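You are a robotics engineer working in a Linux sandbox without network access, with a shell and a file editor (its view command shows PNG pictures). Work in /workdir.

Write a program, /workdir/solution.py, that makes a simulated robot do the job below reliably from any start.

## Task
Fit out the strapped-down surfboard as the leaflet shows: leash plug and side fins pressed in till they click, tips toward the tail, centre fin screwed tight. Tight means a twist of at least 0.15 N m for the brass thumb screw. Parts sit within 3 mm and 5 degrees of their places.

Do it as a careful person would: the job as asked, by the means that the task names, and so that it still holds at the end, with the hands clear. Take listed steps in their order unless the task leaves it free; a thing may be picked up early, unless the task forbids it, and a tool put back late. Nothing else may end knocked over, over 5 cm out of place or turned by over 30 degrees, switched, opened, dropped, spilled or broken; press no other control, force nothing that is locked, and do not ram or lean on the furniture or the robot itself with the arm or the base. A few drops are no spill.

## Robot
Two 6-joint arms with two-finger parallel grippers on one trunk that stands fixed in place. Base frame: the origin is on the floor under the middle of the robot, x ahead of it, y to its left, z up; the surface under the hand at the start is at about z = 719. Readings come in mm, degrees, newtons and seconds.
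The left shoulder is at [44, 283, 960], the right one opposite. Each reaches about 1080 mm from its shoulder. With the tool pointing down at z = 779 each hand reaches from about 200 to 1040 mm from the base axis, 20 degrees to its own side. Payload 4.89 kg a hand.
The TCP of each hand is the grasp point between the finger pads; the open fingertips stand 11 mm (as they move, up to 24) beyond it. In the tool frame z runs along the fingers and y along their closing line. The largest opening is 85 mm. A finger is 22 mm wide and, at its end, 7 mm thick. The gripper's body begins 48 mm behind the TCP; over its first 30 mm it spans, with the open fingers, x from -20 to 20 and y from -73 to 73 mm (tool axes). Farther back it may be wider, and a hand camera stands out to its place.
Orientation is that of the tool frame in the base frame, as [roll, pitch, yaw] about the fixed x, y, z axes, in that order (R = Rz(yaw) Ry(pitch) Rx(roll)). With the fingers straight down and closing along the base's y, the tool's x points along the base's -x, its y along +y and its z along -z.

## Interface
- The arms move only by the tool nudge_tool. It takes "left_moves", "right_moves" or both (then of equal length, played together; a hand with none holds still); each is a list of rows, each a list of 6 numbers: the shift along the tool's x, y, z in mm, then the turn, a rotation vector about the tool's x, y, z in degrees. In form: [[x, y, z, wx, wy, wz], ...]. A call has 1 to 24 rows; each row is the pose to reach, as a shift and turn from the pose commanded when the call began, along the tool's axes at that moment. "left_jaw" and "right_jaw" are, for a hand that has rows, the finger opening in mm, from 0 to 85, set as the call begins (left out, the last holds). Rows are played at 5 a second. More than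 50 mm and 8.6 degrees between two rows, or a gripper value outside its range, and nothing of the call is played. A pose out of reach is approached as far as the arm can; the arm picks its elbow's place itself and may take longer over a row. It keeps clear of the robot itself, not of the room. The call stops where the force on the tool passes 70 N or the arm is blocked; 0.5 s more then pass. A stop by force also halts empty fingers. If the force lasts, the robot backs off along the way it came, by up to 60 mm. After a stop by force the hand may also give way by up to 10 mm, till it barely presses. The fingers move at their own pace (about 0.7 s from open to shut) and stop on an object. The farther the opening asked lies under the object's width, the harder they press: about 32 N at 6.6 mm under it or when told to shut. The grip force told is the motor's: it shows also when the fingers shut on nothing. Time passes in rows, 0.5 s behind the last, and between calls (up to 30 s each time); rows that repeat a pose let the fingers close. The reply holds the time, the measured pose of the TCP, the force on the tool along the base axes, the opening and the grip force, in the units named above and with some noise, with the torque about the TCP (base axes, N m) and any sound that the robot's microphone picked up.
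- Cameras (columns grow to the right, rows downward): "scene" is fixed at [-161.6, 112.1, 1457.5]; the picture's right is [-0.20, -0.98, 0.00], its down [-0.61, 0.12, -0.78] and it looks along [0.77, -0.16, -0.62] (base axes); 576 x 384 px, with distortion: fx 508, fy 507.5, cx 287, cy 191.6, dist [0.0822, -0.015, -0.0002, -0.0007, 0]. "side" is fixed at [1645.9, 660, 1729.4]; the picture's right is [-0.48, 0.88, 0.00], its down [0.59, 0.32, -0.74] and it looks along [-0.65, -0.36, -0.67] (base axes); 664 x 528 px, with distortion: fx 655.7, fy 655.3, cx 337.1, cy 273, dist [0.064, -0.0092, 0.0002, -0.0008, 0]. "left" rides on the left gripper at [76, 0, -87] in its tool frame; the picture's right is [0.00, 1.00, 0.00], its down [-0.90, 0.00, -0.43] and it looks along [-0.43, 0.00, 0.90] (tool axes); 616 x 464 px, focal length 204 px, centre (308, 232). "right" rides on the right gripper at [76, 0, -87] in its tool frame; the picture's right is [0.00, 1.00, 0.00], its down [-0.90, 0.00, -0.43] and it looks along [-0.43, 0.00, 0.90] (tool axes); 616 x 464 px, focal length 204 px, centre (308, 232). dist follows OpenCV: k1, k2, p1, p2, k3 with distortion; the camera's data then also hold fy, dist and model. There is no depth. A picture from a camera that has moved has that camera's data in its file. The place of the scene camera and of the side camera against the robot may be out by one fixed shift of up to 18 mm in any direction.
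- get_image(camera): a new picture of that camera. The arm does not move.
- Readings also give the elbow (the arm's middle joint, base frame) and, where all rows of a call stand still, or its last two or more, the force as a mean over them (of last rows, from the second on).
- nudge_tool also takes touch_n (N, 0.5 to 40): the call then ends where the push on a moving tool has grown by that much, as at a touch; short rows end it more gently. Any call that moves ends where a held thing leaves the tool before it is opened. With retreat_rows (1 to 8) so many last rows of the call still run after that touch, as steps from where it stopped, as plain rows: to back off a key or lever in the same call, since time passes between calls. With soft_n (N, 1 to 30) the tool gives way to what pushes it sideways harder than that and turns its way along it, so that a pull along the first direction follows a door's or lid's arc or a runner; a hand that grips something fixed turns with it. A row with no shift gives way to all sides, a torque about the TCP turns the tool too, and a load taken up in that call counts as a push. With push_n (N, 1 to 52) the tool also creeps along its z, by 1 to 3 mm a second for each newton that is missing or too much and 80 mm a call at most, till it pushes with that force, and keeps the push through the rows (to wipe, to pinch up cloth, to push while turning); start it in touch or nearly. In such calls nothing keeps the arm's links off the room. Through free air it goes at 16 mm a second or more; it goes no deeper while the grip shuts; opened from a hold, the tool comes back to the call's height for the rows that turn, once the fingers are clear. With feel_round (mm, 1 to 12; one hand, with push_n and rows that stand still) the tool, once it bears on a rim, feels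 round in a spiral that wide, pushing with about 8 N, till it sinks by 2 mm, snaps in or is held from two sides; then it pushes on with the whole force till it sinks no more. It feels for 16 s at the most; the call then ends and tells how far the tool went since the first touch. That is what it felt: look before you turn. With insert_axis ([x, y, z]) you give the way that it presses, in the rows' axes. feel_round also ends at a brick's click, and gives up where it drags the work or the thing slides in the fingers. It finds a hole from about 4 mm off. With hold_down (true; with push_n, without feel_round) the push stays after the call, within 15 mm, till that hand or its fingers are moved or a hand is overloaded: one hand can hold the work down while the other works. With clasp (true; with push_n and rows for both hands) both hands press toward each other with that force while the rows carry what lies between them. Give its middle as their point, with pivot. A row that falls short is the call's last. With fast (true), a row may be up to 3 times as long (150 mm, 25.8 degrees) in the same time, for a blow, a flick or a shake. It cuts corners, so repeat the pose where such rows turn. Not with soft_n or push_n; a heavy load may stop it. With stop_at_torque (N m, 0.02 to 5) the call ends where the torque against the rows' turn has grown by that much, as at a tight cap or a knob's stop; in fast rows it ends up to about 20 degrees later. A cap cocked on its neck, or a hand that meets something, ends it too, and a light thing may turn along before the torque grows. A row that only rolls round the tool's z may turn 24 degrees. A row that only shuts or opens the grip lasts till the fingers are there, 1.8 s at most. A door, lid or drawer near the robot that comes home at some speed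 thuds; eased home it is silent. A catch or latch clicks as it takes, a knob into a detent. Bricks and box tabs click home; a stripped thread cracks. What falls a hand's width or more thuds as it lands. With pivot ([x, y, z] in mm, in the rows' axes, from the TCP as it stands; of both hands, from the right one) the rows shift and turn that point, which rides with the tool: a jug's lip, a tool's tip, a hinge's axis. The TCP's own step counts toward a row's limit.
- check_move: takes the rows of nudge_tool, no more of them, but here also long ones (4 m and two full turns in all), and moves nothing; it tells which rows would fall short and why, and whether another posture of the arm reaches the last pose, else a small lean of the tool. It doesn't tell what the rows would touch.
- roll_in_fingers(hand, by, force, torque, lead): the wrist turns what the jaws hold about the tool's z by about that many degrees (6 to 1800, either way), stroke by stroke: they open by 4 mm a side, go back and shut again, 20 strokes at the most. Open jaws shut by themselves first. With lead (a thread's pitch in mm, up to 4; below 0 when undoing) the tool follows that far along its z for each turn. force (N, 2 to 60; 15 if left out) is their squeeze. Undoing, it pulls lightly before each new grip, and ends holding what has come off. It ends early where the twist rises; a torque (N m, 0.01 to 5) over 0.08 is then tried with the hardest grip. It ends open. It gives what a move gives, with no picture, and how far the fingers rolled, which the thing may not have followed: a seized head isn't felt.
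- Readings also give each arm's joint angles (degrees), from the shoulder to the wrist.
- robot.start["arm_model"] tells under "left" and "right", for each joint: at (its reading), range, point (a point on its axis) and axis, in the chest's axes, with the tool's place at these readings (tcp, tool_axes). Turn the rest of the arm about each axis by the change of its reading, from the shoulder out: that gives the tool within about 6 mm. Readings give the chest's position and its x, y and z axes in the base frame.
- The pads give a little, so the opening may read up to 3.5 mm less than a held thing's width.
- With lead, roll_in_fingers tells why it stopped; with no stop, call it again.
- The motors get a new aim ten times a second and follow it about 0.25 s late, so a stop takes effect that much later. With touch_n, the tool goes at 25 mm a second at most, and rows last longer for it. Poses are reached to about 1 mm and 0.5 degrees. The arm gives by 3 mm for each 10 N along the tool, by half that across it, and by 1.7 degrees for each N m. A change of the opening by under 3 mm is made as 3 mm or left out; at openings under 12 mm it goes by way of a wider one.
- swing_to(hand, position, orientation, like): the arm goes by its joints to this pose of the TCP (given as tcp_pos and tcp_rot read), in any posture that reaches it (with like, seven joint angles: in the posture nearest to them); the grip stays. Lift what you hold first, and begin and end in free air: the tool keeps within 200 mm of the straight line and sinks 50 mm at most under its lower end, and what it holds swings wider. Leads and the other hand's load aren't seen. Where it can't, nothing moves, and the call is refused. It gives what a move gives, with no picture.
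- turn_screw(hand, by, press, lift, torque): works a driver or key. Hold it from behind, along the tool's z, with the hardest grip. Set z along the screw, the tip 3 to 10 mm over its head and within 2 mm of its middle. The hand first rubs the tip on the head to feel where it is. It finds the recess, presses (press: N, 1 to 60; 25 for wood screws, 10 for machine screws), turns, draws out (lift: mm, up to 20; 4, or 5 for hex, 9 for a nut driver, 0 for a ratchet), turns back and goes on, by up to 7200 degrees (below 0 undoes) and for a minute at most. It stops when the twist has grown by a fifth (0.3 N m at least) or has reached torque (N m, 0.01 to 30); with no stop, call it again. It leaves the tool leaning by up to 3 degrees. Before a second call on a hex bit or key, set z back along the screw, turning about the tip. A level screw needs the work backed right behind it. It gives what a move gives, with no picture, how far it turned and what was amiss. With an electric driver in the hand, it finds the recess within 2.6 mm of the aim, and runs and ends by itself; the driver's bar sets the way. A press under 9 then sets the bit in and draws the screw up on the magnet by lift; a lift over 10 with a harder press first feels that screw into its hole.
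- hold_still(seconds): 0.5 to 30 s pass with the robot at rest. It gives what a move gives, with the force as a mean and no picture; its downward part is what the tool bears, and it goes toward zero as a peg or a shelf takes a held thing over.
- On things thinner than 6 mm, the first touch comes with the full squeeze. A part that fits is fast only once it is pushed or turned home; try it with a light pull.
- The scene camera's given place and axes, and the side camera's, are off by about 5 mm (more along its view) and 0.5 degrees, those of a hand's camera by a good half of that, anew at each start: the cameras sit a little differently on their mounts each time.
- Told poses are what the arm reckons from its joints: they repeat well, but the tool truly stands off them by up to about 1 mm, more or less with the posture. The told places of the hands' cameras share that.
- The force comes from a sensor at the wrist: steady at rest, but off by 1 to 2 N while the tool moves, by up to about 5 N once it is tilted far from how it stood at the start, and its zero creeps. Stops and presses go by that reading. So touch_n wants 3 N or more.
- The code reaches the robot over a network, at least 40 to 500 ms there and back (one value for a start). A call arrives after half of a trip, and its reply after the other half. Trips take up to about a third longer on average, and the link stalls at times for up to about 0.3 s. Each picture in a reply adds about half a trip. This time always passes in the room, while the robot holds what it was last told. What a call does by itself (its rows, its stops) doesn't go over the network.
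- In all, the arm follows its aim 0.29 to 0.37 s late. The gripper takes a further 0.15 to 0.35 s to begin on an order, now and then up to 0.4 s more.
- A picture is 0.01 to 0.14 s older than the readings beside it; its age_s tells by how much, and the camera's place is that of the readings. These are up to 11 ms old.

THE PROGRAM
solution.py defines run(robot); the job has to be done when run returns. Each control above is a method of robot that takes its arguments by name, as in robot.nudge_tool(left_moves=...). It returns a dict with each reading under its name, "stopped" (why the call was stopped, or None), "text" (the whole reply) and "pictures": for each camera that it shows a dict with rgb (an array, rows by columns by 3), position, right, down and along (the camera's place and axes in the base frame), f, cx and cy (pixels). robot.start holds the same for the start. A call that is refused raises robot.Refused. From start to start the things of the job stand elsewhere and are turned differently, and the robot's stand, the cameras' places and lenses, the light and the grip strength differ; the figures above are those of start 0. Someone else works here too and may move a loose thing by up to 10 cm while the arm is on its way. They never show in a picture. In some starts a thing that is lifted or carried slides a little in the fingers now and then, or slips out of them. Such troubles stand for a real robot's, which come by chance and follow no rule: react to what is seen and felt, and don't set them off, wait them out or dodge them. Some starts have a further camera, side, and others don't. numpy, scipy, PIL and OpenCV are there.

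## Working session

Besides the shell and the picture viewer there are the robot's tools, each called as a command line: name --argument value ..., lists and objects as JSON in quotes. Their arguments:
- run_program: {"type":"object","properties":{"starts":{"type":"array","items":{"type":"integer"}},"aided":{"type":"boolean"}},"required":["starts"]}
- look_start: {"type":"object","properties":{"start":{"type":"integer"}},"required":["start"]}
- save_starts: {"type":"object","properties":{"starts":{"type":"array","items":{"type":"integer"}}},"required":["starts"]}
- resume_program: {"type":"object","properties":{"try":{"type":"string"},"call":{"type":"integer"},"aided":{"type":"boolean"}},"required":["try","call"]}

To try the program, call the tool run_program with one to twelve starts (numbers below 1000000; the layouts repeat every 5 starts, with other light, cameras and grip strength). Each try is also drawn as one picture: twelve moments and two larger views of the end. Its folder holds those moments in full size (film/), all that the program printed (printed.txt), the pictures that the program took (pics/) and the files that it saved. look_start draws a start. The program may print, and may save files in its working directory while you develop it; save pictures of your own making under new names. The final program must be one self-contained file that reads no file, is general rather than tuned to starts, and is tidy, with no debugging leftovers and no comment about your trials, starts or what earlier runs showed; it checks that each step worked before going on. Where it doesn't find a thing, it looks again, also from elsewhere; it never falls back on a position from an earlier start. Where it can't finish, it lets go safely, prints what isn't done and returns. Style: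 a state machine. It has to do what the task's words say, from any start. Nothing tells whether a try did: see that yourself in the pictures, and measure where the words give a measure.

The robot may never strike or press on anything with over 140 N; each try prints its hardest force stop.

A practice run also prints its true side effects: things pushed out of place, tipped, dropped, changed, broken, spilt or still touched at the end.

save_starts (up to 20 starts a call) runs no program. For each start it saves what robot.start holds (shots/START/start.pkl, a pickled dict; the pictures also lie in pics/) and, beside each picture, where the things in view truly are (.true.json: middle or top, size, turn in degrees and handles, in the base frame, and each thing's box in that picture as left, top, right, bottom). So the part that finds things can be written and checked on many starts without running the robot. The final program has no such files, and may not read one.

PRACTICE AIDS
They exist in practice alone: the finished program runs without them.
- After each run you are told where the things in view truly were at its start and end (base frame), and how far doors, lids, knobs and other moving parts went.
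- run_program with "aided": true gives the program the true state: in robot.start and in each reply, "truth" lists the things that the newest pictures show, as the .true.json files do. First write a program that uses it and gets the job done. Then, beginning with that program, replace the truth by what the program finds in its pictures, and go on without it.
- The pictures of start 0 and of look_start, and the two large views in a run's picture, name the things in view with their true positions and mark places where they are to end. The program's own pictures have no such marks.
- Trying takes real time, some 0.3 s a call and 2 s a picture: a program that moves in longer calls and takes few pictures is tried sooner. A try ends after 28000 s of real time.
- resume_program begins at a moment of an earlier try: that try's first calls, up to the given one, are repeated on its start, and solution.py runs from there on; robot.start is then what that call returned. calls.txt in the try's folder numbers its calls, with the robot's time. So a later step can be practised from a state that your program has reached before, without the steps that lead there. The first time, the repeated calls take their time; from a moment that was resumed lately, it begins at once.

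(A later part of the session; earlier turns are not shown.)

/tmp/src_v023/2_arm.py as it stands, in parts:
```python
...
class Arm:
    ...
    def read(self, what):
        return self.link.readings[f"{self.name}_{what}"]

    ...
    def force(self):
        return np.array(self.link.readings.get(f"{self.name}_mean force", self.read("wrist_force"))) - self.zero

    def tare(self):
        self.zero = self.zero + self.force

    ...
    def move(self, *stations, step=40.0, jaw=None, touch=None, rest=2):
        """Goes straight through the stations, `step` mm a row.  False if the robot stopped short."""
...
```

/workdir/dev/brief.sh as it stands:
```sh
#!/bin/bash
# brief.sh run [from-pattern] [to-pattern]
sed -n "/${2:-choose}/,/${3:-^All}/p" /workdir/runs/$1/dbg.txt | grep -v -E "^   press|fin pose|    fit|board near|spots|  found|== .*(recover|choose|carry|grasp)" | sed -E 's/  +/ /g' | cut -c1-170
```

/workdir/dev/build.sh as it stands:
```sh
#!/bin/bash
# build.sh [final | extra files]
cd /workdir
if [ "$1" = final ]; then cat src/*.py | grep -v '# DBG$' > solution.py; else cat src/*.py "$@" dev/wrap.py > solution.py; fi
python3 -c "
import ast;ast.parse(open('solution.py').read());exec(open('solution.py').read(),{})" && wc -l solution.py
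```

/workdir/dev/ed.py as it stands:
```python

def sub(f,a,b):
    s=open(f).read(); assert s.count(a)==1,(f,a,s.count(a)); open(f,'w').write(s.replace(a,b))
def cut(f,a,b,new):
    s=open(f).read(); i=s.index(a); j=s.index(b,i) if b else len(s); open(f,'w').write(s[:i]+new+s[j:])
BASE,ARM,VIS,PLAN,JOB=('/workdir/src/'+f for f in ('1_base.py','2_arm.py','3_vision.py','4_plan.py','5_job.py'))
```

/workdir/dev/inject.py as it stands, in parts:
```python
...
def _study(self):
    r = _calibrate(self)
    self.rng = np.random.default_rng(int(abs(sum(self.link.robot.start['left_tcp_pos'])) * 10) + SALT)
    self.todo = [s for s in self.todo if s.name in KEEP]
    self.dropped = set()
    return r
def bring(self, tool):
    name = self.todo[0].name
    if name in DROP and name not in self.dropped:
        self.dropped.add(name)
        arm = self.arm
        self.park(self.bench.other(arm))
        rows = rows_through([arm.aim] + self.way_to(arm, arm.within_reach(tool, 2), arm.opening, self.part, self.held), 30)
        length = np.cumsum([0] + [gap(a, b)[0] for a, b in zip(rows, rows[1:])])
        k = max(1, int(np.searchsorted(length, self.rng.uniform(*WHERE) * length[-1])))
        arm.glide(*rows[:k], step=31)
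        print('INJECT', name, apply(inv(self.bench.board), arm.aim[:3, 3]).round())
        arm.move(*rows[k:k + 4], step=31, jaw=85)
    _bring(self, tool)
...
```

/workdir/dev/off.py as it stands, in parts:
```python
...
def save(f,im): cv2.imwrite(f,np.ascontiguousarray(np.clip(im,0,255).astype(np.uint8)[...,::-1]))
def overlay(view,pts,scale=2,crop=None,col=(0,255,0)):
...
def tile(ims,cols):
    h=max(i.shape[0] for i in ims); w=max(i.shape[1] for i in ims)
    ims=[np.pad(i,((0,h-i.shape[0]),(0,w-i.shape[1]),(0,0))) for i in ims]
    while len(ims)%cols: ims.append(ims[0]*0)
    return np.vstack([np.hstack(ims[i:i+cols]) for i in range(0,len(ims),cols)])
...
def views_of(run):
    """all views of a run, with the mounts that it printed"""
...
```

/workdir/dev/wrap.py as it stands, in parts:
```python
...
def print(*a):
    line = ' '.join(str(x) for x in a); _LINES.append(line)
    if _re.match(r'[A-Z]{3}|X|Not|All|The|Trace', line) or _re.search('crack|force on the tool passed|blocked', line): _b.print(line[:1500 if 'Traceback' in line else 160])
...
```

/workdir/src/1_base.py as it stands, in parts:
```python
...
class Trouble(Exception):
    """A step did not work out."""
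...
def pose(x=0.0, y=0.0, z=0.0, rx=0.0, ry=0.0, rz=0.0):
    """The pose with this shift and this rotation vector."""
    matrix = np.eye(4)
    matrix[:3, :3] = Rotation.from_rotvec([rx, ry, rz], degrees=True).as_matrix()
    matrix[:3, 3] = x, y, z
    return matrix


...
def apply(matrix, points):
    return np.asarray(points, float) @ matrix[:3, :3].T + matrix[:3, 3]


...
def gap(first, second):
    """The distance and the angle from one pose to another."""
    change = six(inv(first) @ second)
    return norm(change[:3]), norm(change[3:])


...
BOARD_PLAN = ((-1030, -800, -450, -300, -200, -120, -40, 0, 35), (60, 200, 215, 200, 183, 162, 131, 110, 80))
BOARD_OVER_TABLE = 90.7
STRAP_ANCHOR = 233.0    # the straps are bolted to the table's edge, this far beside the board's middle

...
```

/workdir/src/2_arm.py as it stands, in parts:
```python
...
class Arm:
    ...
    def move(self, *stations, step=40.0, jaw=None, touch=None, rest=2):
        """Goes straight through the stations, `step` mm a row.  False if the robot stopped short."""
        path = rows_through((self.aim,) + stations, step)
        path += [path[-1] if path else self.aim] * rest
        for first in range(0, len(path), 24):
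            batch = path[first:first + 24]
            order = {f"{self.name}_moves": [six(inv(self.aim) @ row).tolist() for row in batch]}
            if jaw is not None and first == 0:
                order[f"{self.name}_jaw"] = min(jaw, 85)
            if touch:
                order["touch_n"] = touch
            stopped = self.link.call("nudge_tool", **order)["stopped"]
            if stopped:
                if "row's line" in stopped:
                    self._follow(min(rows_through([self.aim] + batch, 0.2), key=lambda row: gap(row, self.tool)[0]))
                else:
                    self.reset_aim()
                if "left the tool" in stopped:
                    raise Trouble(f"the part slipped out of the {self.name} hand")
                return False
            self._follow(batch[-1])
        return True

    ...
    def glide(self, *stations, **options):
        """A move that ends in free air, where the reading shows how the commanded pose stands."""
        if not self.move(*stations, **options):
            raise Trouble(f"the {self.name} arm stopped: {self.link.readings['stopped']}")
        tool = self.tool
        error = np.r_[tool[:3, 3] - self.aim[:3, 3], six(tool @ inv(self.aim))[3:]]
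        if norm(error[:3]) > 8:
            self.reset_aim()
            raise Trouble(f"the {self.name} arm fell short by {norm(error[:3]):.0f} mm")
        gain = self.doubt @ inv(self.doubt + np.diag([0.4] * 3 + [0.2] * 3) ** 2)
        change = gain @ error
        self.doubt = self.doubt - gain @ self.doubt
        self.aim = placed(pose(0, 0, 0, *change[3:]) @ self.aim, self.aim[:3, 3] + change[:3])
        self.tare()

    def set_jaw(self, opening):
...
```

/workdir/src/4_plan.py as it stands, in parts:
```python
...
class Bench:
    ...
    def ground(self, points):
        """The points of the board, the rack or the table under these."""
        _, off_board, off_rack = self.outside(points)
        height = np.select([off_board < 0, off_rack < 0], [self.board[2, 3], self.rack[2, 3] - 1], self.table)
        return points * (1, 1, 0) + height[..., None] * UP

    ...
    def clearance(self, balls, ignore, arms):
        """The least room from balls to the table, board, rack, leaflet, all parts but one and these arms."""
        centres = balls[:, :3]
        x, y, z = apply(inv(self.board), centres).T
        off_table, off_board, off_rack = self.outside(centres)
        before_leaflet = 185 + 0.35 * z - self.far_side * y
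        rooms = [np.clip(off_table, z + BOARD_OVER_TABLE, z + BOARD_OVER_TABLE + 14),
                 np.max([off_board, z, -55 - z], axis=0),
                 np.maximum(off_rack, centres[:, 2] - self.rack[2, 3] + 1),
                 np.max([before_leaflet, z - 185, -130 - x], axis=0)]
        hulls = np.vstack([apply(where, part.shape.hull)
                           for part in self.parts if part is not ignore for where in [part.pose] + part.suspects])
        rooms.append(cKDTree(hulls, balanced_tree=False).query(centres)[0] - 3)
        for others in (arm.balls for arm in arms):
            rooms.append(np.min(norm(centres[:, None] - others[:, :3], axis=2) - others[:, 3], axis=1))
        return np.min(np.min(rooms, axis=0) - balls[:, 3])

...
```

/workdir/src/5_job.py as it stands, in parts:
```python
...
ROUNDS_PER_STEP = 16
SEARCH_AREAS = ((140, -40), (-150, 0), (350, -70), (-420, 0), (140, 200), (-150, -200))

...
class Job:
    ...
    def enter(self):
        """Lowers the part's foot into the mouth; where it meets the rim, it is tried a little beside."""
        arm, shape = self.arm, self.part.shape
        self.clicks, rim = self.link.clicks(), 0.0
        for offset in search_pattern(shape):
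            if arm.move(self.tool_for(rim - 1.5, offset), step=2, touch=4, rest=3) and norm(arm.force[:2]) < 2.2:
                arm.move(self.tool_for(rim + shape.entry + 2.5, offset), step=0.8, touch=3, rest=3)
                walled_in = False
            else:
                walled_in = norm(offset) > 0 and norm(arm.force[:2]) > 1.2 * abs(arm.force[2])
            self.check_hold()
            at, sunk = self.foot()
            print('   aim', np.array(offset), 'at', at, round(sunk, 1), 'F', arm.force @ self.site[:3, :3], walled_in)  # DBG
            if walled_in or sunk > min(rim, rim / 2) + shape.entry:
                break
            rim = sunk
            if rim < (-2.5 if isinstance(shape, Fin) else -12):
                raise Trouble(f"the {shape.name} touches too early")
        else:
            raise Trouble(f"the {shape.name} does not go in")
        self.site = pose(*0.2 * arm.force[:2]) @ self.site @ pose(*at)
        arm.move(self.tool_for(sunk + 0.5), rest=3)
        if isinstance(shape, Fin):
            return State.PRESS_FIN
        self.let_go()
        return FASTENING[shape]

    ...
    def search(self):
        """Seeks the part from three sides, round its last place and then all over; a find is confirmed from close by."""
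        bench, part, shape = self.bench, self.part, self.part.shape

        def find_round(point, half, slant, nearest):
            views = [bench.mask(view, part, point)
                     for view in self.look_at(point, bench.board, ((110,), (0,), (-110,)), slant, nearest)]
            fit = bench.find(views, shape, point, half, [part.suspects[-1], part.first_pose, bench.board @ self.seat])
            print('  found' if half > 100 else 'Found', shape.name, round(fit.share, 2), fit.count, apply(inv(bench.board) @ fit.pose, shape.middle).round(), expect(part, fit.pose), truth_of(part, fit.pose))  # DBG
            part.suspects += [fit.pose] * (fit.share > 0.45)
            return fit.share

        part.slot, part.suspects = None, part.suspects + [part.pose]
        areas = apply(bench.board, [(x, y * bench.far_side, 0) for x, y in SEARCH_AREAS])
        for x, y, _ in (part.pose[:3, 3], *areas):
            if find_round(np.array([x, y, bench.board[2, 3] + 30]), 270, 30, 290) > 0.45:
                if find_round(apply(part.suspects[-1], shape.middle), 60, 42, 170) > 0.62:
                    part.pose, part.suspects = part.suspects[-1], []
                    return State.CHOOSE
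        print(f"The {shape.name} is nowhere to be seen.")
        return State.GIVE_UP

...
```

```bash
cd /workdir && cat > /tmp/e.py <<'E'
exec(open('/workdir/dev/ed.py').read())
sub(ARM,"""key=lambda row: gap(row, self.tool)[0]))
""","""key=lambda row: gap(row, self.tool)[0]))
                    self.doubt[:3, :3] += 0.25 ** 2 * np.eye(3)
""")
sub(ARM,"""        \"\"\"A move that ends in free air, where the reading shows how the commanded pose stands.\"\"\"
        if not self.move(*stations, **options):
            raise Trouble(f"the {self.name} arm stopped: {self.link.readings['stopped']}")
        tool = self.tool
""","""        \"\"\"A move that has to end in free air.\"\"\"
        if not self.move(*stations, **options):
            raise Trouble(f"the {self.name} arm stopped: {self.link.readings['stopped']}")
        self.settle()
        self.tare()

    def settle(self):
        \"\"\"Corrects the aim by a reading taken in free air.\"\"\"
        tool = self.tool
""")
sub(ARM,"""self.aim[:3, 3] + change[:3])
        self.tare()
""","""self.aim[:3, 3] + change[:3])
""")
sub(JOB,"""norm(arm.force[:2]) < 2.2:
""","""norm(arm.force[:2]) < 2.2:
                arm.settle()
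""")
E
python3 /tmp/e.py; python3 - <<'E'
s=open('/workdir/dev/inject.py').read()
s=s.replace("self.dropped = set()","self.dropped = []").replace("name in DROP and name not in self.dropped:","DROP.count(name) > self.dropped.count(name) and self.place.final:").replace("self.dropped.add(name)","self.dropped.append(name); self.setbacks = self.rounds = 0")
open('/workdir/dev/inject.py','w').write(s)
E
cat > dev/i_plug.py <<'E'
SALT = 1
WHERE = (0.05, 1.0)
KEEP = ("leash plug",)
DROP = KEEP * 4
E
dev/build.sh dev/i_plug.py dev/inject.py
```

```text
1923 solution.py
```

run_program --starts '[0,1,2,3]' --aided true

```text
start 0: the program ran to its end; ended at 887 s after 322 calls; force stops 0; side effects: none; picture: runs/026_start0/film.png
truly, at the start (base frame, mm): teal centre fin middle [439.0, -121.0, 798.0], turned -129.0 degrees; orange side fin middle [386.0, -103.0, 787.0], turned -129.0 degrees; orange side fin middle [510.0, -203.0, 787.0], turned -129.0 degrees; yellow side fin middle [346.0, -68.0, 776.0], turned -129.0 degrees; yellow side fin middle [470.0, -168.0, 776.0], turned -129.0 degrees; brass thumb screw middle [415.0, 11.0, 741.0], turned -129.0 degrees; red leash plug middle [465.0, -30.0, 746.0], turned -133.0 degrees; leaflet middle [791.0, -195.0, 852.0], turned -130.0 degrees
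truly, at the end (base frame, mm): teal centre fin middle [439.0, -121.0, 798.0], turned -129.0 degrees; orange side fin middle [386.0, -103.0, 787.0], turned -129.0 degrees; orange side fin middle [510.0, -203.0, 787.0], turned -129.0 degrees; yellow side fin middle [346.0, -68.0, 776.0], turned -129.0 degrees; yellow side fin middle [470.0, -168.0, 776.0], turned -129.0 degrees; brass thumb screw middle [415.0, 11.0, 741.0], turned -129.0 degrees; red leash plug middle [710.0, 106.0, 803.0], turned -129.0 degrees
INJECT leash plug [212. -88. -17.]
CARRY: the leash plug is not in the fingers
INJECT leash plug [84. -0. 51.]
CARRY: the leash plug is not in the fingers
INJECT leash plug [17. -0. 55.]
CARRY: the leash plug is not in the fingers
INJECT leash plug [-0. -1. 50.]
CARRY: the leash plug is not in the fingers
LOCATE: the leash plug is no longer where it was
All parts are fitted.
snaps 1 tight 0

start 1: the program ran to its end; ended at 982 s after 375 calls; force stops 0; side effects: none; picture: runs/026_start1/film.png
truly, at the start (base frame, mm): teal centre fin middle [485.0, -61.0, 794.0], turned -122.0 degrees; orange side fin middle [429.0, -50.0, 783.0], turned -122.0 degrees; orange side fin middle [564.0, -134.0, 783.0], turned -122.0 degrees; yellow side fin middle [386.0, -20.0, 773.0], turned -122.0 degrees; yellow side fin middle [521.0, -104.0, 773.0], turned -122.0 degrees; brass thumb screw middle [444.0, 67.0, 737.0], turned -122.0 degrees; red leash plug middle [494.0, 32.0, 743.0], turned -117.0 degrees; leaflet middle [876.0, -130.0, 848.0], turned -108.0 degrees
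truly, at the end (base frame, mm): teal centre fin middle [485.0, -61.0, 794.0], turned -122.0 degrees; orange side fin middle [429.0, -50.0, 783.0], turned -122.0 degrees; orange side fin middle [564.0, -134.0, 783.0], turned -122.0 degrees; yellow side fin middle [386.0, -20.0, 773.0], turned -122.0 degrees; yellow side fin middle [521.0, -104.0, 773.0], turned -122.0 degrees; brass thumb screw middle [444.0, 67.0, 737.0], turned -122.0 degrees; red leash plug middle [727.0, 196.0, 800.0], turned 58.0 degrees; truck hanger middle [258.0, -737.0, 795.0], turned -122.0 degrees; leaflet middle [580.0, -878.0, 848.0], turned -122.0 degrees
INJECT leash plug [114. -48. -18.]
CARRY: the leash plug is not in the fingers
LOCATE: there is no clear way for the left arm
INJECT leash plug [-48. -33.  55.]
CARRY: the leash plug is not in the fingers
INJECT leash plug [-60. -41.  55.]
CARRY: the leash plug is not in the fingers
INJECT leash plug [-14. -12.  69.]
CARRY: the leash plug is not in the fingers
All parts are fitted.
snaps 1 tight 0

start 2: the program ran to its end; ended at 825 s after 284 calls; force stops 0; side effects: none; picture: runs/026_start2/film.png
truly, at the start (base frame, mm): teal centre fin middle [708.0, -456.0, 804.0], turned -99.0 degrees; orange side fin middle [653.0, -467.0, 793.0], turned -99.0 degrees; orange side fin middle [810.0, -492.0, 793.0], turned -99.0 degrees; yellow side fin middle [601.0, -457.0, 782.0], turned -99.0 degrees; yellow side fin middle [758.0, -481.0, 782.0], turned -99.0 degrees; brass thumb screw middle [621.0, -354.0, 746.0], turned -99.0 degrees; red leash plug middle [678.0, -368.0, 752.0], turned -101.0 degrees
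truly, at the end (base frame, mm): teal centre fin middle [708.0, -456.0, 804.0], turned -99.0 degrees; orange side fin middle [653.0, -467.0, 793.0], turned -99.0 degrees; orange side fin middle [810.0, -492.0, 793.0], turned -99.0 degrees; yellow side fin middle [601.0, -457.0, 782.0], turned -99.0 degrees; yellow side fin middle [758.0, -481.0, 782.0], turned -99.0 degrees; brass thumb screw middle [621.0, -354.0, 746.0], turned -99.0 degrees; red leash plug middle [830.0, -124.0, 809.0], turned -98.0 degrees
LOCATE: the leash plug is no longer where it was
INJECT leash plug [47. -0. 51.]
CARRY: the leash plug is not in the fingers
INJECT leash plug [ 2. -0. 55.]
CARRY: the leash plug is not in the fingers
INJECT leash plug [-16. -11.  55.]
CARRY: the leash plug is not in the fingers
INJECT leash plug [-11.  -8.  55.]
CARRY: the leash plug is not in the fingers
All parts are fitted.
snaps 1 tight 0

start 3: the program ran to its end; ended at 544 s after 187 calls; force stops 0; side effects: none; picture: runs/026_start3/film.png
truly, at the start (base frame, mm): teal centre fin middle [665.0, -516.0, 801.0], turned -104.0 degrees; orange side fin middle [608.0, -522.0, 790.0], turned -104.0 degrees; orange side fin middle [763.0, -560.0, 790.0], turned -104.0 degrees; yellow side fin middle [557.0, -507.0, 779.0], turned -104.0 degrees; yellow side fin middle [712.0, -545.0, 779.0], turned -104.0 degrees; brass thumb screw middle [586.0, -406.0, 743.0], turned -104.0 degrees; red leash plug middle [645.0, -427.0, 749.0], turned -110.0 degrees
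truly, at the end (base frame, mm): teal centre fin middle [665.0, -516.0, 801.0], turned -104.0 degrees; orange side fin middle [608.0, -522.0, 790.0], turned -104.0 degrees; orange side fin middle [763.0, -560.0, 790.0], turned -104.0 degrees; yellow side fin middle [557.0, -507.0, 779.0], turned -104.0 degrees; yellow side fin middle [712.0, -545.0, 779.0], turned -104.0 degrees; brass thumb screw middle [586.0, -406.0, 743.0], turned -104.0 degrees; red leash plug middle [778.0, -219.0, 731.0], turned 121.0 degrees
INJECT leash plug [144. -60. -17.]
CARRY: the leash plug is not in the fingers
INJECT leash plug [ 81. -13.  12.]
CARRY: the leash plug is not in the fingers
The leash plug is nowhere to be seen.
SKIP leash plug
All parts are fitted.
snaps 0 tight 0
```

```bash
cd /workdir && for r in 0 1 2; do grep -B4 "^LOCATE" runs/026_start$r/dbg.txt | sed -E 's/  +/ /g' | cut -c1-170; done; sed -n '/INJECT leash plug \[ 81/,$p' runs/026_start3/dbg.txt | grep -E "ound|spots" | sed -E 's/  +/ /g' | cut -c1-150 | head -8; cat > /tmp/b.py <<'E'
exec(open('/workdir/dev/off.py').read())
V,boards,log=views_of('026_start3'); B=boards['right']
print(apply(inv(B),(778,-219,731)))
ks=[k for k in V if k>95][:8]
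xs=np.arange(-120,35.1,2.5); pts=np.vstack([np.c_[xs,s*np.interp(xs,*BOARD_PLAN),0*xs] for s in (1,-1)]+[[(35,y,0) for y in range(-80,81,4)]])
ims=[overlay(V[k],np.vstack([apply(B,pts),[(778,-219,731)]*200]),2,100) for k in ks]
save('/tmp/a.png',tile(ims,4))
E
python3 /tmp/b.py
```

```text
leash plug left cost 250 slot None grip [ 8.17 0. 11.44 0. 20. 0. ] True to [-80. -55. 17. 0. 0. 180.] False
== #223 t=634 locate
 located [ 0. 0.03 -0.24 1.36 0. -0. ] 0.93 E[717.4 203.3 821.6] y172.3 t90.0 f810.1 T[718 202 821] y-98 t90 f807
 located [-0. 0.44 5.02 17.63 0. -0. ] 0.49 E[712.5 207.4 821.6] y-170.0 t90.0 f810.1 T[718 202 821] y-98 t90 f807
LOCATE: the leash plug is no longer where it was
== #76 t=208 choose
leash plug left cost 204 slot None grip [ -0. 0. 10.88 -0. -0. -180. ] True to [-80. -55. 17. 0. 0. -0.] False
== #76 t=208 locate
 located [ -2.8 1.36 -0.53 -11.95 -18. -3.89] 0.95 E[638.1 123.3 729. ] y112.8 t71.0 f715.3 T[637 123 729] y1 t53 f711
LOCATE: there is no clear way for the left arm
leash plug right cost 211 slot None grip [-0. 0. 10.88 0. -0. 0. ] True to [ -0. 0. 14. 0. 0. 180.] True
== #40 t=90 locate
 located [ 0.29 -0.24 0. 0. 0. 0. ] 0.92 E[ 678. -367.7 751. ] y79.0 t0.0 f742.7 T[ 678 -368 752] y-101 t0 f743
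 located [-0.24 0.02 0. 0. 0. 0. ] 0.47 E[ 677.9 -367.9 751. ] y79.0 t0.0 f742.7 T[ 652 -383 752] y-102 t0 f743
LOCATE: the leash plug is no longer where it was
 spots [12.56 1. 1. 1. 0.74 0.73]
 found leash plug 0.68 72 [ 34. -29. -79.] E[ 778. -221.3 732.5] y-103.3 t90.0 f721.0 T[ 778 -219 731] y121 t180 f722
 spots [20.57]
Found leash plug 0.49 53 [ 36. -30. -79.] E[ 776.4 -224.5 732.5] y72.2 t90.0 f721.0 T[ 778 -219 731] y121 t180 f722
 spots [5.4 1. 0.83 0.74 0.73 0.71]
 found leash plug 0.72 108 [ 32. -31. -79.] E[ 777.3 -219.4 732.5] y-162.8 t90.0 f721.0 T[ 778 -219 731] y121 t180 f722
 spots [21.2]
Found leash plug 0.5 54 [ 39. -32. -74.] E[ 773.3 -226.9 737. ] y60.3 t90.0 f725.5 T[ 778 -219 731] y121 t180 f722
[ 31.23 -29.7  -79.63]
```

View /tmp/a.png

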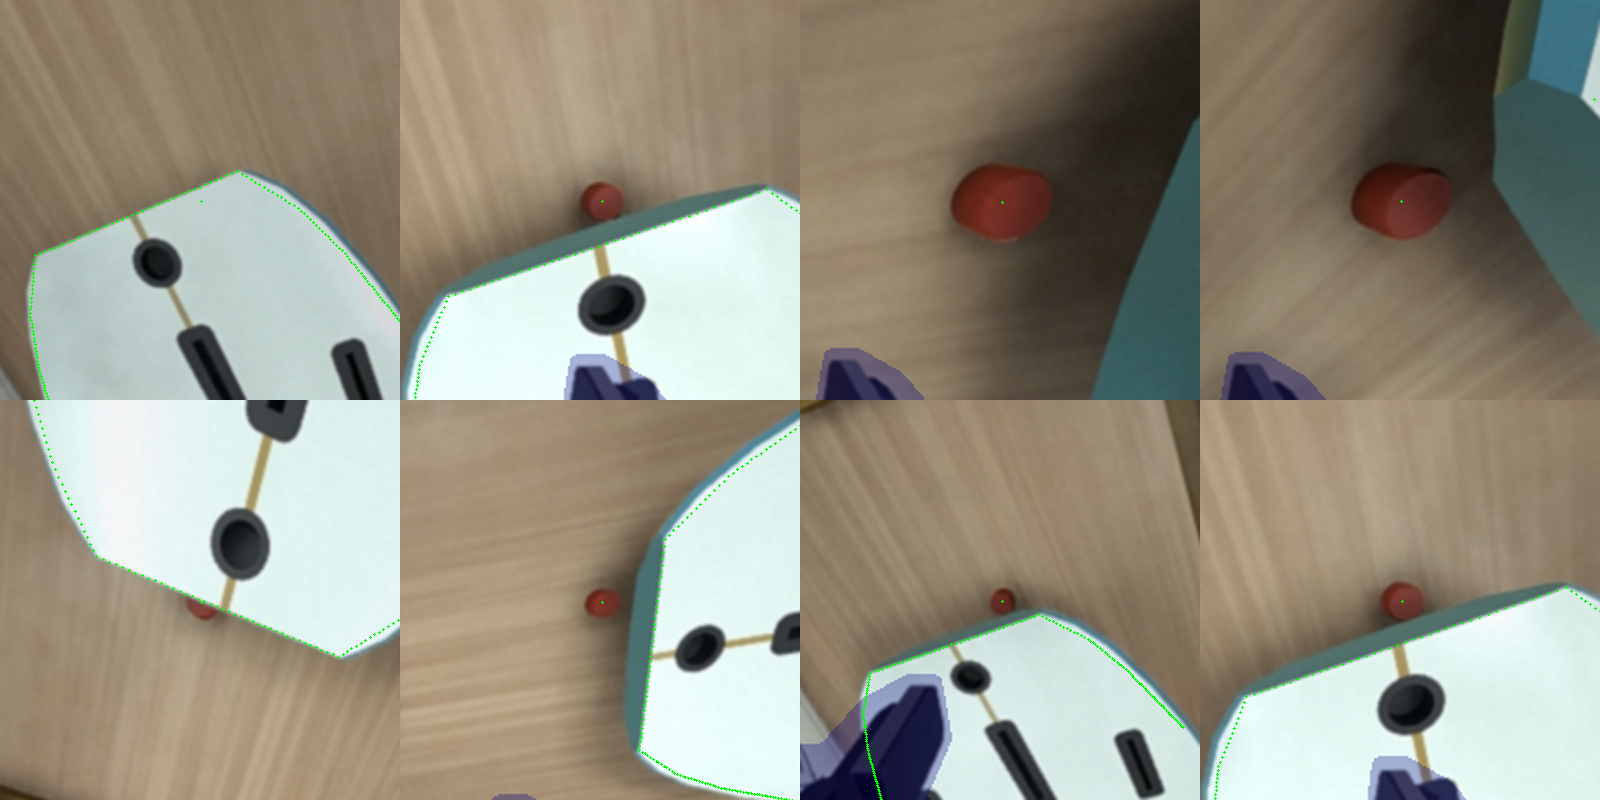

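```bash
cd /workdir && cat > /tmp/e.py <<'E'
exec(open('/workdir/dev/ed.py').read())
sub(PLAN,"""        height = np.select([off_board < 0, off_rack < 0], [self.board[2, 3], self.rack[2, 3] - 1], self.table)
""","""        on_board = (off_board < 0) & (points[..., 2] > self.board[2, 3] - BOARD_THICKNESS)
        height = np.select([on_board, off_rack < 0], [self.board[2, 3], self.rack[2, 3] - 1], self.table)
""")
sub(PLAN,"np.max([off_board, z, -55 - z], axis=0)","np.max([off_board, z, -BOARD_THICKNESS - z], axis=0)")
sub(BASE,"BOARD_OVER_TABLE = 90.7\n","BOARD_THICKNESS = 55.0\nBOARD_OVER_TABLE = 90.7\n")
sub(JOB,"SEARCH_AREAS = ((140, -40), (-150, 0), (350, -70), (-420, 0), (140, 200), (-150, -200))",
"SEARCH_AREAS = ((140, -40, 30), (-150, 0, 30), (30, -20, -75), (350, -70, 30),\n                (-420, 0, 30), (140, 200, 30), (-150, -190, -75))")
sub(JOB,"""        areas = apply(bench.board, [(x, y * bench.far_side, 0) for x, y in SEARCH_AREAS])
        for x, y, _ in (part.pose[:3, 3], *areas):
            if find_round(np.array([x, y, bench.board[2, 3] + 30]), 270, 30, 290) > 0.45:
""","""        last = np.r_[part.pose[:2, 3], bench.board[2, 3] + 30]
        for point in (last, *apply(bench.board, np.multiply(SEARCH_AREAS, (1, bench.far_side, 1)))):
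            if find_round(point, 270, 30, 290) > 0.45:
""")
E
python3 /tmp/e.py; grep -n "ground(" src/*.py | cut -c1-150; cat > dev/i_screw.py <<'E'
SALT = 1
WHERE = (0.05, 1.0)
KEEP = ("leash plug", "centre fin", "thumb screw")
DROP = ("thumb screw",) * 4 + ("leash plug",) * 2
E
dev/build.sh dev/i_screw.py dev/inject.py
```

```text
src/4_plan.py:136:    def ground(self, points):
src/4_plan.py:154:        return fit(views, shape, guess, self.ground(apply(guess, shape.balance))[2], **options)
src/4_plan.py:165:            over = apply(fit.pose, shape.hull)[:, 2].min() - self.ground(middle)[2]
src/4_plan.py:172:        ground = self.ground(level_grid(placed(self.board, point), half, 3))
src/4_plan.py:239:            drops = (points - self.ground(points))[:, 2]
src/4_plan.py:311:                flat = inv(self.board) @ shape.flattened(part.pose, self.ground(part.pose[:3, 3])[2])
src/5_job.py:502:        self.lift(max(5, 45 - (foot - bench.ground(foot))[2]))
src/5_job.py:546:            spot = self.bench.ground(apply(self.bench.board, (140, 0, 0)))
1926 solution.py
```

run_program --starts '[3,5,7,9]' --aided true

```text
start 3: the program ran to its end; ended at 2463 s after 793 calls; force stops 0; side effects: none; picture: runs/027_start3/film.png
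truly, at the start (base frame, mm): teal centre fin middle [665.0, -516.0, 801.0], turned -104.0 degrees; orange side fin middle [608.0, -522.0, 790.0], turned -104.0 degrees; orange side fin middle [763.0, -560.0, 790.0], turned -104.0 degrees; yellow side fin middle [557.0, -507.0, 779.0], turned -104.0 degrees; yellow side fin middle [712.0, -545.0, 779.0], turned -104.0 degrees; brass thumb screw middle [586.0, -406.0, 743.0], turned -104.0 degrees; red leash plug middle [645.0, -427.0, 749.0], turned -110.0 degrees
truly, at the end (base frame, mm): teal centre fin middle [844.0, -78.0, 872.0], turned -104.0 degrees; orange side fin middle [608.0, -522.0, 790.0], turned -104.0 degrees; orange side fin middle [763.0, -560.0, 790.0], turned -104.0 degrees; yellow side fin middle [557.0, -507.0, 779.0], turned -104.0 degrees; yellow side fin middle [712.0, -545.0, 779.0], turned -104.0 degrees; brass thumb screw middle [1087.0, -145.0, 734.0], turned -73.0 degrees; red leash plug middle [815.0, -196.0, 806.0], turned -104.0 degrees
GRASP: the part slipped out of the right hand
INJECT leash plug [140. -60. -17.]
CARRY: the leash plug is not in the fingers
INJECT leash plug [-53. -36.  55.]
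CARRY: the leash plug is not in the fingers
CARRY: the part slipped out of the right hand
ENTER: the teal centre fin touches too early
INJECT thumb screw [ 35. -95.  60.]
CARRY: the thumb screw is not in the fingers
INJECT thumb screw [ 93. -60.  37.]
CARRY: the thumb screw is not in the fingers
INJECT thumb screw [-203.  -24.   82.]
CARRY: the thumb screw is not in the fingers
CARRY: the part slipped out of the left hand
INJECT thumb screw [-254.  -33.   49.]
CARRY: the thumb screw is not in the fingers
CARRY: the part slipped out of the left hand
The thumb screw is nowhere to be seen.
SKIP thumb screw
All parts are fitted.
snaps 1 tight 0

start 5: the program ran to its end; ended at 1531 s after 447 calls; force stops 0; side effects: none; picture: runs/027_start5/film.png
truly, at the start (base frame, mm): teal centre fin middle [439.0, -121.0, 798.0], turned -129.0 degrees; orange side fin middle [386.0, -103.0, 787.0], turned -129.0 degrees; orange side fin middle [510.0, -203.0, 787.0], turned -129.0 degrees; yellow side fin middle [346.0, -68.0, 776.0], turned -129.0 degrees; yellow side fin middle [470.0, -168.0, 776.0], turned -129.0 degrees; brass thumb screw middle [415.0, 11.0, 741.0], turned -129.0 degrees; red leash plug middle [465.0, -30.0, 746.0], turned -133.0 degrees; leaflet middle [791.0, -195.0, 852.0], turned -130.0 degrees
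truly, at the end (base frame, mm): teal centre fin middle [787.0, 201.0, 869.0], turned -129.0 degrees; orange side fin middle [386.0, -103.0, 787.0], turned -129.0 degrees; orange side fin middle [510.0, -203.0, 787.0], turned -129.0 degrees; yellow side fin middle [346.0, -68.0, 776.0], turned -129.0 degrees; yellow side fin middle [470.0, -168.0, 776.0], turned -129.0 degrees; brass thumb screw middle [837.0, 262.0, 813.0], turned 174.0 degrees; red leash plug middle [670.0, 152.0, 728.0], turned -129.0 degrees
INJECT leash plug [ 56. -60.  49.]
CARRY: the leash plug is not in the fingers
The leash plug is nowhere to be seen.
SKIP leash plug
INJECT thumb screw [-70. -95.  60.]
CARRY: the thumb screw is not in the fingers
INJECT thumb screw [-148.  -90.   49.]
CARRY: the thumb screw is not in the fingers
INJECT thumb screw [-212.  -17.   58.]
CARRY: the thumb screw is not in the fingers
GRASP: the part slipped out of the left hand
INJECT thumb screw [-226.  -25.   56.]
CARRY: the thumb screw is not in the fingers
All parts are fitted.
snaps 0 tight 1

start 7: the program ran to its end; ended at 1102 s after 288 calls; force stops 0; side effects: none; picture: runs/027_start7/film.png
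truly, at the start (base frame, mm): teal centre fin middle [708.0, -456.0, 804.0], turned -99.0 degrees; orange side fin middle [653.0, -467.0, 793.0], turned -99.0 degrees; orange side fin middle [810.0, -492.0, 793.0], turned -99.0 degrees; yellow side fin middle [600.0, -457.0, 782.0], turned -99.0 degrees; yellow side fin middle [758.0, -482.0, 782.0], turned -99.0 degrees; brass thumb screw middle [621.0, -354.0, 746.0], turned -99.0 degrees; red leash plug middle [678.0, -368.0, 752.0], turned -101.0 degrees
truly, at the end (base frame, mm): teal centre fin middle [848.0, -5.0, 875.0], turned -99.0 degrees; orange side fin middle [653.0, -467.0, 793.0], turned -99.0 degrees; orange side fin middle [810.0, -492.0, 793.0], turned -99.0 degrees; yellow side fin middle [600.0, -457.0, 782.0], turned -99.0 degrees; yellow side fin middle [758.0, -482.0, 782.0], turned -99.0 degrees; brass thumb screw middle [861.0, 74.0, 818.0], turned 97.0 degrees; red leash plug middle [830.0, -124.0, 809.0], turned -99.0 degrees
INJECT leash plug [ 23. -60.  45.]
CARRY: the leash plug is not in the fingers
INJECT leash plug [  1. -41.  55.]
CARRY: the leash plug is not in the fingers
INJECT thumb screw [-146.  -95.   63.]
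CARRY: the thumb screw is not in the fingers
CARRY: the part slipped out of the left hand
INJECT thumb screw [-207.  -11.   82.]
CARRY: the thumb screw is not in the fingers
All parts are fitted.
snaps 1 tight 1

start 9: the program ran to its end; ended at 2074 s after 631 calls; force stops 1, the hardest at 70 N; side effects: none; picture: runs/027_start9/film.png
truly, at the start (base frame, mm): teal centre fin middle [462.0, -69.0, 797.0], turned -121.0 degrees; orange side fin middle [406.0, -59.0, 786.0], turned -121.0 degrees; orange side fin middle [543.0, -140.0, 786.0], turned -121.0 degrees; yellow side fin middle [362.0, -30.0, 775.0], turned -121.0 degrees; yellow side fin middle [498.0, -111.0, 775.0], turned -121.0 degrees; brass thumb screw middle [419.0, 59.0, 739.0], turned -121.0 degrees; red leash plug middle [456.0, 25.0, 745.0], turned -123.0 degrees
truly, at the end (base frame, mm): teal centre fin middle [760.0, 299.0, 868.0], turned -121.0 degrees; orange side fin middle [406.0, -59.0, 786.0], turned -121.0 degrees; orange side fin middle [543.0, -140.0, 786.0], turned -121.0 degrees; yellow side fin middle [362.0, -30.0, 775.0], turned -121.0 degrees; yellow side fin middle [498.0, -111.0, 775.0], turned -121.0 degrees; brass thumb screw middle [801.0, 367.0, 811.0], turned 151.0 degrees; red leash plug middle [719.0, 198.0, 817.0], turned -131.0 degrees; truck hanger middle [249.0, -749.0, 798.0], turned -121.0 degrees; leaflet middle [574.0, -884.0, 851.0], turned -121.0 degrees
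INJECT leash plug [110. -50.  -2.]
CARRY: the leash plug is not in the fingers
LOCATE: the leash plug is no longer where it was
INJECT leash plug [75. -3. 28.]
CARRY: the leash plug is not in the fingers
LOCATE: the leash plug is no longer where it was
ENTER: the leash plug does not go in
ENTER: the leash plug touches too early
      #364 nudge_tool ['stopped in row 6 (left hand): the force on the tool passed its limit at 70 N (the readings are from after the stop); the commanded pose 
PRESS_PLUG: the leash plug did not go home
SKIP leash plug
INJECT thumb screw [114. -95. -10.]
CARRY: the thumb screw is not in the fingers
INJECT thumb screw [-249.  -28.   53.]
CARRY: the thumb screw is not in the fingers
INJECT thumb screw [-232.  -20.   61.]
CARRY: the thumb screw is not in the fingers
INJECT thumb screw [-209.   -8.   63.]
CARRY: the thumb screw is not in the fingers
All parts are fitted.
snaps 0 tight 1
```

```bash
cd /workdir && f() { dev/brief.sh "$@" | grep -v -E "search|deep|enter|press_fin|inspect|heard|locate$|set_down|changed by as" | awk '/aim/{n++; if(n>5) next} !/aim/{n=0} {print}' ; }; f 027_start5 "INJECT leash" SKIP | head -7; grep "  found leash" runs/027_start5/dbg.txt | cut -c1-60 | head -4; echo; f 027_start9 "INJECT leash" SKIP | cut -c1-150; sed -n '/press_plug/,/PRESS_PLUG/p' runs/027_start9/dbg.txt | grep "   press" | cut -c1-120 | tail -4; echo;  tail -150 runs/027_start3/dbg.txt | grep -E "cost|shut|CARRY|ound th" | tail -14 | cut -c1-140
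```

```text
INJECT leash plug [ 56. -60. 49.]
CARRY: the leash plug is not in the fingers
Found leash plug 0.48 52 [-583. 166. 10.] E[1203.6 456.8 819.4] y28.8 t90.0 f807.9 T[670 152 728] y-129 t0 f719
The leash plug is nowhere to be seen.
== #151 t=437 give_up
SKIP leash plug
  found leash plug 0.0 4 [ 257. -106.  -63.] E[467.4 -29.3 7
  found leash plug 0.0 6 [ 349. -111.  -66.] E[406.8 -97.5 7
  found leash plug 0.0 6 [ 257. -104.  -63.] E[469.3 -30.9 7
  found leash plug 0.0 8 [ 257. -106.  -63.] E[467.5 -28.6 7

INJECT leash plug [110. -50. -2.]
CARRY: the leash plug is not in the fingers
Found leash plug 0.85 193 [106. -27. -82.] E[621.4 115.8 725.9] y46.9 t0.0 f717.6 T[621 116 727] y-133 t0 f718
leash plug right cost 205 slot None grip [-0. 0. 10.88 0. -0. 0. ] True to [ 0. 0. 14. 0. 0. 180.] True
 located [ 1.16 -0.28 -0. 0. 0. 0. ] 0.75 E[622.4 116.5 725.9] y46.9 t0.0 f717.6 T[621 116 727] y-133 t0 f718
 located [-0.01 0.01 0. 0. 0. 0. ] 0.36 E[622.4 116.5 725.9] y46.9 t0.0 f717.6 T[603 49 727] y-129 t0 f718
LOCATE: the leash plug is no longer where it was
Found leash plug 0.72 163 [173. -8. -82.] E[603.5 49. 725.9] y51.4 t0.0 f717.6 T[603 49 727] y-129 t0 f718
leash plug left cost 212 slot None grip [-0. 0. 10.88 0. -0. 0. ] True to [ 0. 0. 14. 0. 0. 180.] True
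 located [ 0.3 0.56 0. 0. -0. -2. ] 0.86 E[603.8 48.4 725.9] y-130.6 t0.0 f717.6 T[603 49 727] y-129 t0 f718
 located [-0.19 -0.25 -0. 0. 0. 0. ] 0.91 E[603.7 48.7 725.9] y-130.6 t0.0 f717.6 T[603 49 727] y-129 t0 f718
 shut 24.0 36.9 [-0.34 -0.15 0.65] [-0.02 0.43 -0.5 -0.1 0.1 0.14]
INJECT leash plug [75. -3. 28.]
CARRY: the leash plug is not in the fingers
Found leash plug 1.0 64 [104. 22. -82.] E[664.6 92.7 727.4] y180.0 t180.0 f719.1 T[664 93 727] y33 t180 f718
leash plug left cost 553 slot None grip [ 15.82 0. -25.32 0. 135. 0. ] True to [-75.5 -62.79 10.9 90.73 -52.38 90.73] False
 located [ 1.38 -0.04 0. -0. -0. -0. ] 1.0 E[663.3 93.1 727.4] y160.0 t180.0 f719.1 T[664 93 727] y33 t180 f718
 located [ 0.07 0.14 -0. 0. 0. -0. ] 0.93 E[663.3 93.3 727.4] y160.0 t180.0 f719.1 T[664 93 727] y33 t180 f718
 shut 23.6 36.5 [-0.34 -0.25 0.57] [-0.07 -0.28 0.42 0.1 0.1 -0. ]
 expect E[692.6 290.4 839.1] y124.2 t90.1 f827.6 23.6 T[691 290 838] y89 t90 f821
Found leash plug 0.71 133 [-83. -58. 12.] E[692.1 294.4 820.2] y-180.0 t90.0 f808.7 T[692 294 820] y89 t90 f803
leash plug left cost 255 slot None grip [ 8.17 0. 11.44 0. 20. 0. ] True to [-80. -55. 17. 0. 0. 180.] False
 located [ 0. 0.37 5.29 17.58 -0. -0. ] 0.8 E[686.3 297.7 820.2] y-162.4 t90.0 f808.7 T[692 294 820] y89 t90 f803
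 located [-0. -0.84 -1.41 -2.33 0. 0. ] 0.53 E[688. 297. 820.2] y-164.7 t90.0 f808.7 T[692 294 820] y89 t90 f803
LOCATE: the leash plug is no longer where it was
Found leash plug 0.7 131 [-83. -58. 12.] E[692.1 294.3 820.2] y-179.5 t90.0 f808.7 T[692 294 820] y89 t90 f803
leash plug right cost 257 slot None grip [ 8.17 0. 11.44 -31.26 0. -177.27] True to [-80. -55. 17. 0. 0. 0.] False
 located [ 0. -0.14 -1.27 0.61 0. -0. ] 0.71 E[693.4 294.3 820.2] y-178.9 t90.0 f808.7 T[692 294 820] y89 t90 f803
 located [ 0. 0.65 1.09 -2.34 0. 0. ] 0.72 E[692.2 294.6 820.2] y178.8 t90.0 f808.7 T[692 294 820] y89 t90 f803
 shut 23.6 36.7 [-0.02 -0.12 -0.04] [-0.09 -0.14 -0.59 -0.02 0. 0.15]
 expect E[692.5 290.5 835.9] y-120.6 t0.3 f827.6 23.6 T[692 290 836] y26 t1 f827
Found leash plug 0.73 167 [-80. -54. 9.] E[693. 290. 816.6] y-153.4 t0.0 f808.3 T[692 290 817] y26 t0 f808
leash plug left cost 215 slot None grip [ -0. 0. 10.88 -0. -0. -180. ] True to [ 0. 0. 14. 0. 0. 0.] True
 located [-0.92 0.26 0. 0. 0. -1. ] 0.78 E[692. 289.8 816.6] y25.6 t0.0 f808.3 T[692 290 817] y26 t0 f808
 located [ 0.17 0.01 0. -0. 0. 1. ] 0.79 E[692.2 289.9 816.6] y26.6 t0.0 f808.3 T[692 290 817] y26 t0 f808
 shut 24.0 36.8 [ 0.38 -0.66 0.43] [ 0.45 0.08 -0.5 -0. -0.1 -0.18]
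 expect E[699.1 193.5 836.7] y-120.5 t0.1 f828.4 24.0 T[699 193 837] y-121 t0 f828
 aim [0. 0.] at [-0.46 0.48] 1.1 F [-0.09 -0.53 0.09] False
 aim [-0.55 0.95] at [-0.66 0.83] 0.6 F [-0.04 -0.62 -0.41] False
 aim [-0.55 -0.95] at [-0.49 -0.41] 3.0 F [0.84 0.83 0.09] False
 aim [0.55 0.95] at [0.09 0.34] 0.9 F [-0.7 -0.89 0.19] False
 aim [ 0.55 -0.95] at [ 0.18 -0.36] 1.8 F [-0.12 0.5 -0.61] False
ENTER: the leash plug does not go in
== #326 t=974 show
 shown [ 12.73 0. 16.48 0. -12.49 0. ] 0.63 42 3 E[688.8 178.2 877.9] y-120.5 t12.6 f867.3 T[696 191 862] y-121 t0 f853
 expect E[698.7 193.7 836.8] y59.5 t0.1 f828.5 23.6 T[689 178 824] y47 t12 f812
 aim [0. 0.] at [-0.17 0.51] -14.9 F [ 0.25 -0.14 0.94] False
ENTER: the leash plug touches too early
== #341 t=1023 show
 shown [ -7.44 -0.04 -19.9 0. 11.78 0. ] 0.59 96 3 E[694.1 185.8 842.6] y59.5 t11.7 f832.1 T[689 178 849] y47 t12 f838
 expect E[698.7 193.5 836.3] y-120.5 t0.2 f828.0 23.6 T[703 202 842] y-133 t1 f832
 aim [0. 0.] at [-0.09 -0.23] 4.6 F [ 0.26 -0.44 1.47] False
== #359 t=1077 press_plug
 sits leash plug [ -0.18 -0.41 -1.56 0. 0. -13. ] 0.77 41 left [-74.6 -11.25 133.84] T[703 202 817] y-133 t0 f808
 #364 nudge_tool ['stopped in row 6 (left hand): the force on the tool passed its limit at 70 N (the readings are from after the stop); the commanded 
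 proud 14.747035152813282
PRESS_PLUG: the leash plug did not go home
== #376 t=1114 give_up
SKIP leash plug
   press [ 0.46 -0.19 -0.5 ] tool over mouth 40.7 F [  4.9  -10.53  37.66] 0.0
   press [ 0.46 -0.19 -0.5 ] tool over mouth 40.7 F [  5.43 -11.7   41.96] 0.0
   press [ 0.01  1.17 -0.5 ] tool over mouth 40.7 F [  7.63 -11.06  47.2 ] 0.0
   press [ 0.06  1.08 -0.6 ] tool over mouth 40.6 F [  6.85 -10.94  51.29] 0.0

Found thumb screw 0.0 0 [ 258. -171.  -59.] E[ 586.6 -406.1  742. ] y-104.0 t0.0 f727.2 T[1087 -145  734] y-73 t90 f718
  found thumb screw 0.5 65 [ 346. -105.  -64.] E[ 620.4 -504.1  747.4] y-15.5 t90.0 f735.9 T[1087 -145  734] y-73 t90 f718
Found thumb screw 0.0 0 [-201.   -0.   13.] E[862.7  -0.8 814.1] y-103.8 t0.0 f799.3 T[1087 -145  734] y-73 t90 f718
  found thumb screw 0.76 130 [-119.  262.  -82.] E[1107.2 -144.2  729.1] y175.3 t90.0 f717.7 T[1087 -145  734] y-73 t90 f718
Found thumb screw 0.0 0 [-119.  262.  -82.] E[1107.2 -144.2  729.1] y175.3 t90.0 f717.7 T[1087 -145  734] y-73 t90 f718
  found thumb screw 0.48 86 [244. -62. -64.] E[ 693.1 -427.9  747.5] y70.8 t90.0 f736.1 T[1087 -145  734] y-73 t90 f718
Found thumb screw 0.0 0 [-201.   -0.   13.] E[862.7  -0.8 814.1] y-103.8 t0.0 f799.3 T[1087 -145  734] y-73 t90 f718
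  found thumb screw 0.48 109 [359. -73. -59.] E[ 659.4 -518.3  747.7] y79.1 t62.0 f739.6 T[1087 -145  734] y-73 t90 f718
Found thumb screw 0.0 0 [-201.   -0.   13.] E[862.7  -0.8 814.1] y-103.8 t0.0 f799.3 T[1087 -145  734] y-73 t90 f718
  found thumb screw 0.53 74 [-616. -195.   11.] E[773.7 457.3 817.6] y81.6 t62.0 f809.5 T[1087 -145  734] y-73 t90 f718
Found thumb screw 0.0 0 [ 258. -171.  -59.] E[ 586.6 -406.1  742. ] y-104.0 t0.0 f727.2 T[1087 -145  734] y-73 t90 f718
  found thumb screw 0.65 149 [ 70. 359. -75.] E[1152.1 -357.1  731.2] y-18.2 t62.0 f722.7 T[1087 -145  734] y-73 t90 f718
Found thumb screw 0.0 0 [ 70. 359. -75.] E[1152.1 -357.1  731.2] y-18.2 t62.0 f722.7 T[1087 -145  734] y-73 t90 f718
  found thumb screw 0.38 71 [-393. -251.  -83.] E[675.  244.9 728.2] y175.6 t90.0 f716.7 T[1087 -145  734] y-73 t90 f718
```

```bash
cd /workdir && sed -n '/INJECT leash plug \[75/,/^ENTER/p' runs/027_start9/dbg.txt | grep -E "aim|board near|== .*enter" | sed -E 's/  +/ /g' | cut -c1-100 | head -24; for r in 026_start0 026_start1 026_start2 027_start3 027_start7; do grep -B8 -m1 press_plug runs/$r/dbg.txt | grep "aim"; done
```

```text
 board near [ 0.25 -0.27 -0.27 0. 0. 0.18] 1.0 35
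== #251 t=824 enter
 aim [0. 0.] at [-0.46 0.48] 1.1 F [-0.09 -0.53 0.09] False
 aim [-0.55 0.95] at [-0.66 0.83] 0.6 F [-0.04 -0.62 -0.41] False
 aim [-0.55 -0.95] at [-0.49 -0.41] 3.0 F [0.84 0.83 0.09] False
 aim [0.55 0.95] at [0.09 0.34] 0.9 F [-0.7 -0.89 0.19] False
 aim [ 0.55 -0.95] at [ 0.18 -0.36] 1.8 F [-0.12 0.5 -0.61] False
 aim [-1.1 0. ] at [-0.23 -0.31] 2.2 F [ 0.39 0.22 -0.71] False
 aim [1.1 0. ] at [ 0.17 -0.19] 1.3 F [-0.25 -0.27 -0.21] False
 aim [0. 1.9] at [0.23 0.89] 0.8 F [-0.18 -0.58 -0.61] False
 aim [ 0. -1.9] at [ 0.06 -2.57] -0.4 F [ 0.28 0.61 -0.41] False
 aim [-1.65 0.95] at [-1.83 1.42] -0.4 F [ 0.07 -1.01 0.19] False
 aim [-1.65 -0.95] at [-0.78 -0.75] 1.4 F [ 0.95 0.66 -0.31] False
 aim [1.65 0.95] at [0.88 0.57] 0.3 F [-1.12 0.03 -0.61] False
 aim [ 1.65 -0.95] at [ 2.16 -1.22] -0.5 F [ 0.11 -0.88 0.39] False
 aim [-1.1 1.9] at [-0.95 1.12] 0.3 F [-0.15 0.36 -0.21] False
 aim [-1.1 -1.9] at [-0.75 -1.14] 1.2 F [ 0.82 -0.11 0.19] False
 aim [1.1 1.9] at [1.47 1.73] -0.5 F [-0.06 -0.39 0.09] False
 aim [ 1.1 -1.9] at [ 0.74 -1.31] 0.2 F [-0.04 -0.03 0.39] False
 aim [-2.2 0. ] at [-1.15 0.08] 1.0 F [ 0.66 -1.02 -0.01] False
 aim [2.2 0. ] at [ 2.28 -0.23] -0.5 F [-0.43 -0.15 -0.51] False
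 aim [-0.55 2.85] at [-0.37 3.09] -0.4 F [0.85 0.03 0.19] False
 aim [0.55 2.85] at [0.78 3.3 ] -0.4 F [-0.19 0.22 0.09] False
 aim [-0.55 -2.85] at [-0.15 -2.81] -0.3 F [-0.36 0.12 -0.11] False
   aim [0. 0.] at [-0.7   0.33] 4.4 F [-1.73  1.96  2.72] False
   aim [0. 0.] at [-0.29 -0.2 ] 2.6 F [-0.54 -0.33 -0.55] False
   aim [-0.55  0.95] at [-0.63  0.62] 0.8 F [ 0.35  0.33 -0.15] False
   aim [-0.55 -0.95] at [-0.13 -0.37] 3.2 F [-0.19  0.82 -0.15] False
   aim [0. 0.] at [-0.38  0.15] 4.3 F [ 0.12 -0.02  2.63] False
   aim [0. 0.] at [0.1  0.19] 3.7 F [-0.17  0.38  2.55] False
   aim [0. 0.] at [-0.51 -0.07] 2.7 F [-0.33 -0.78  0.39] False
   aim [-0.55  0.95] at [-0.49  0.34] 2.0 F [-0.29 -2.92 -0.15] True
```

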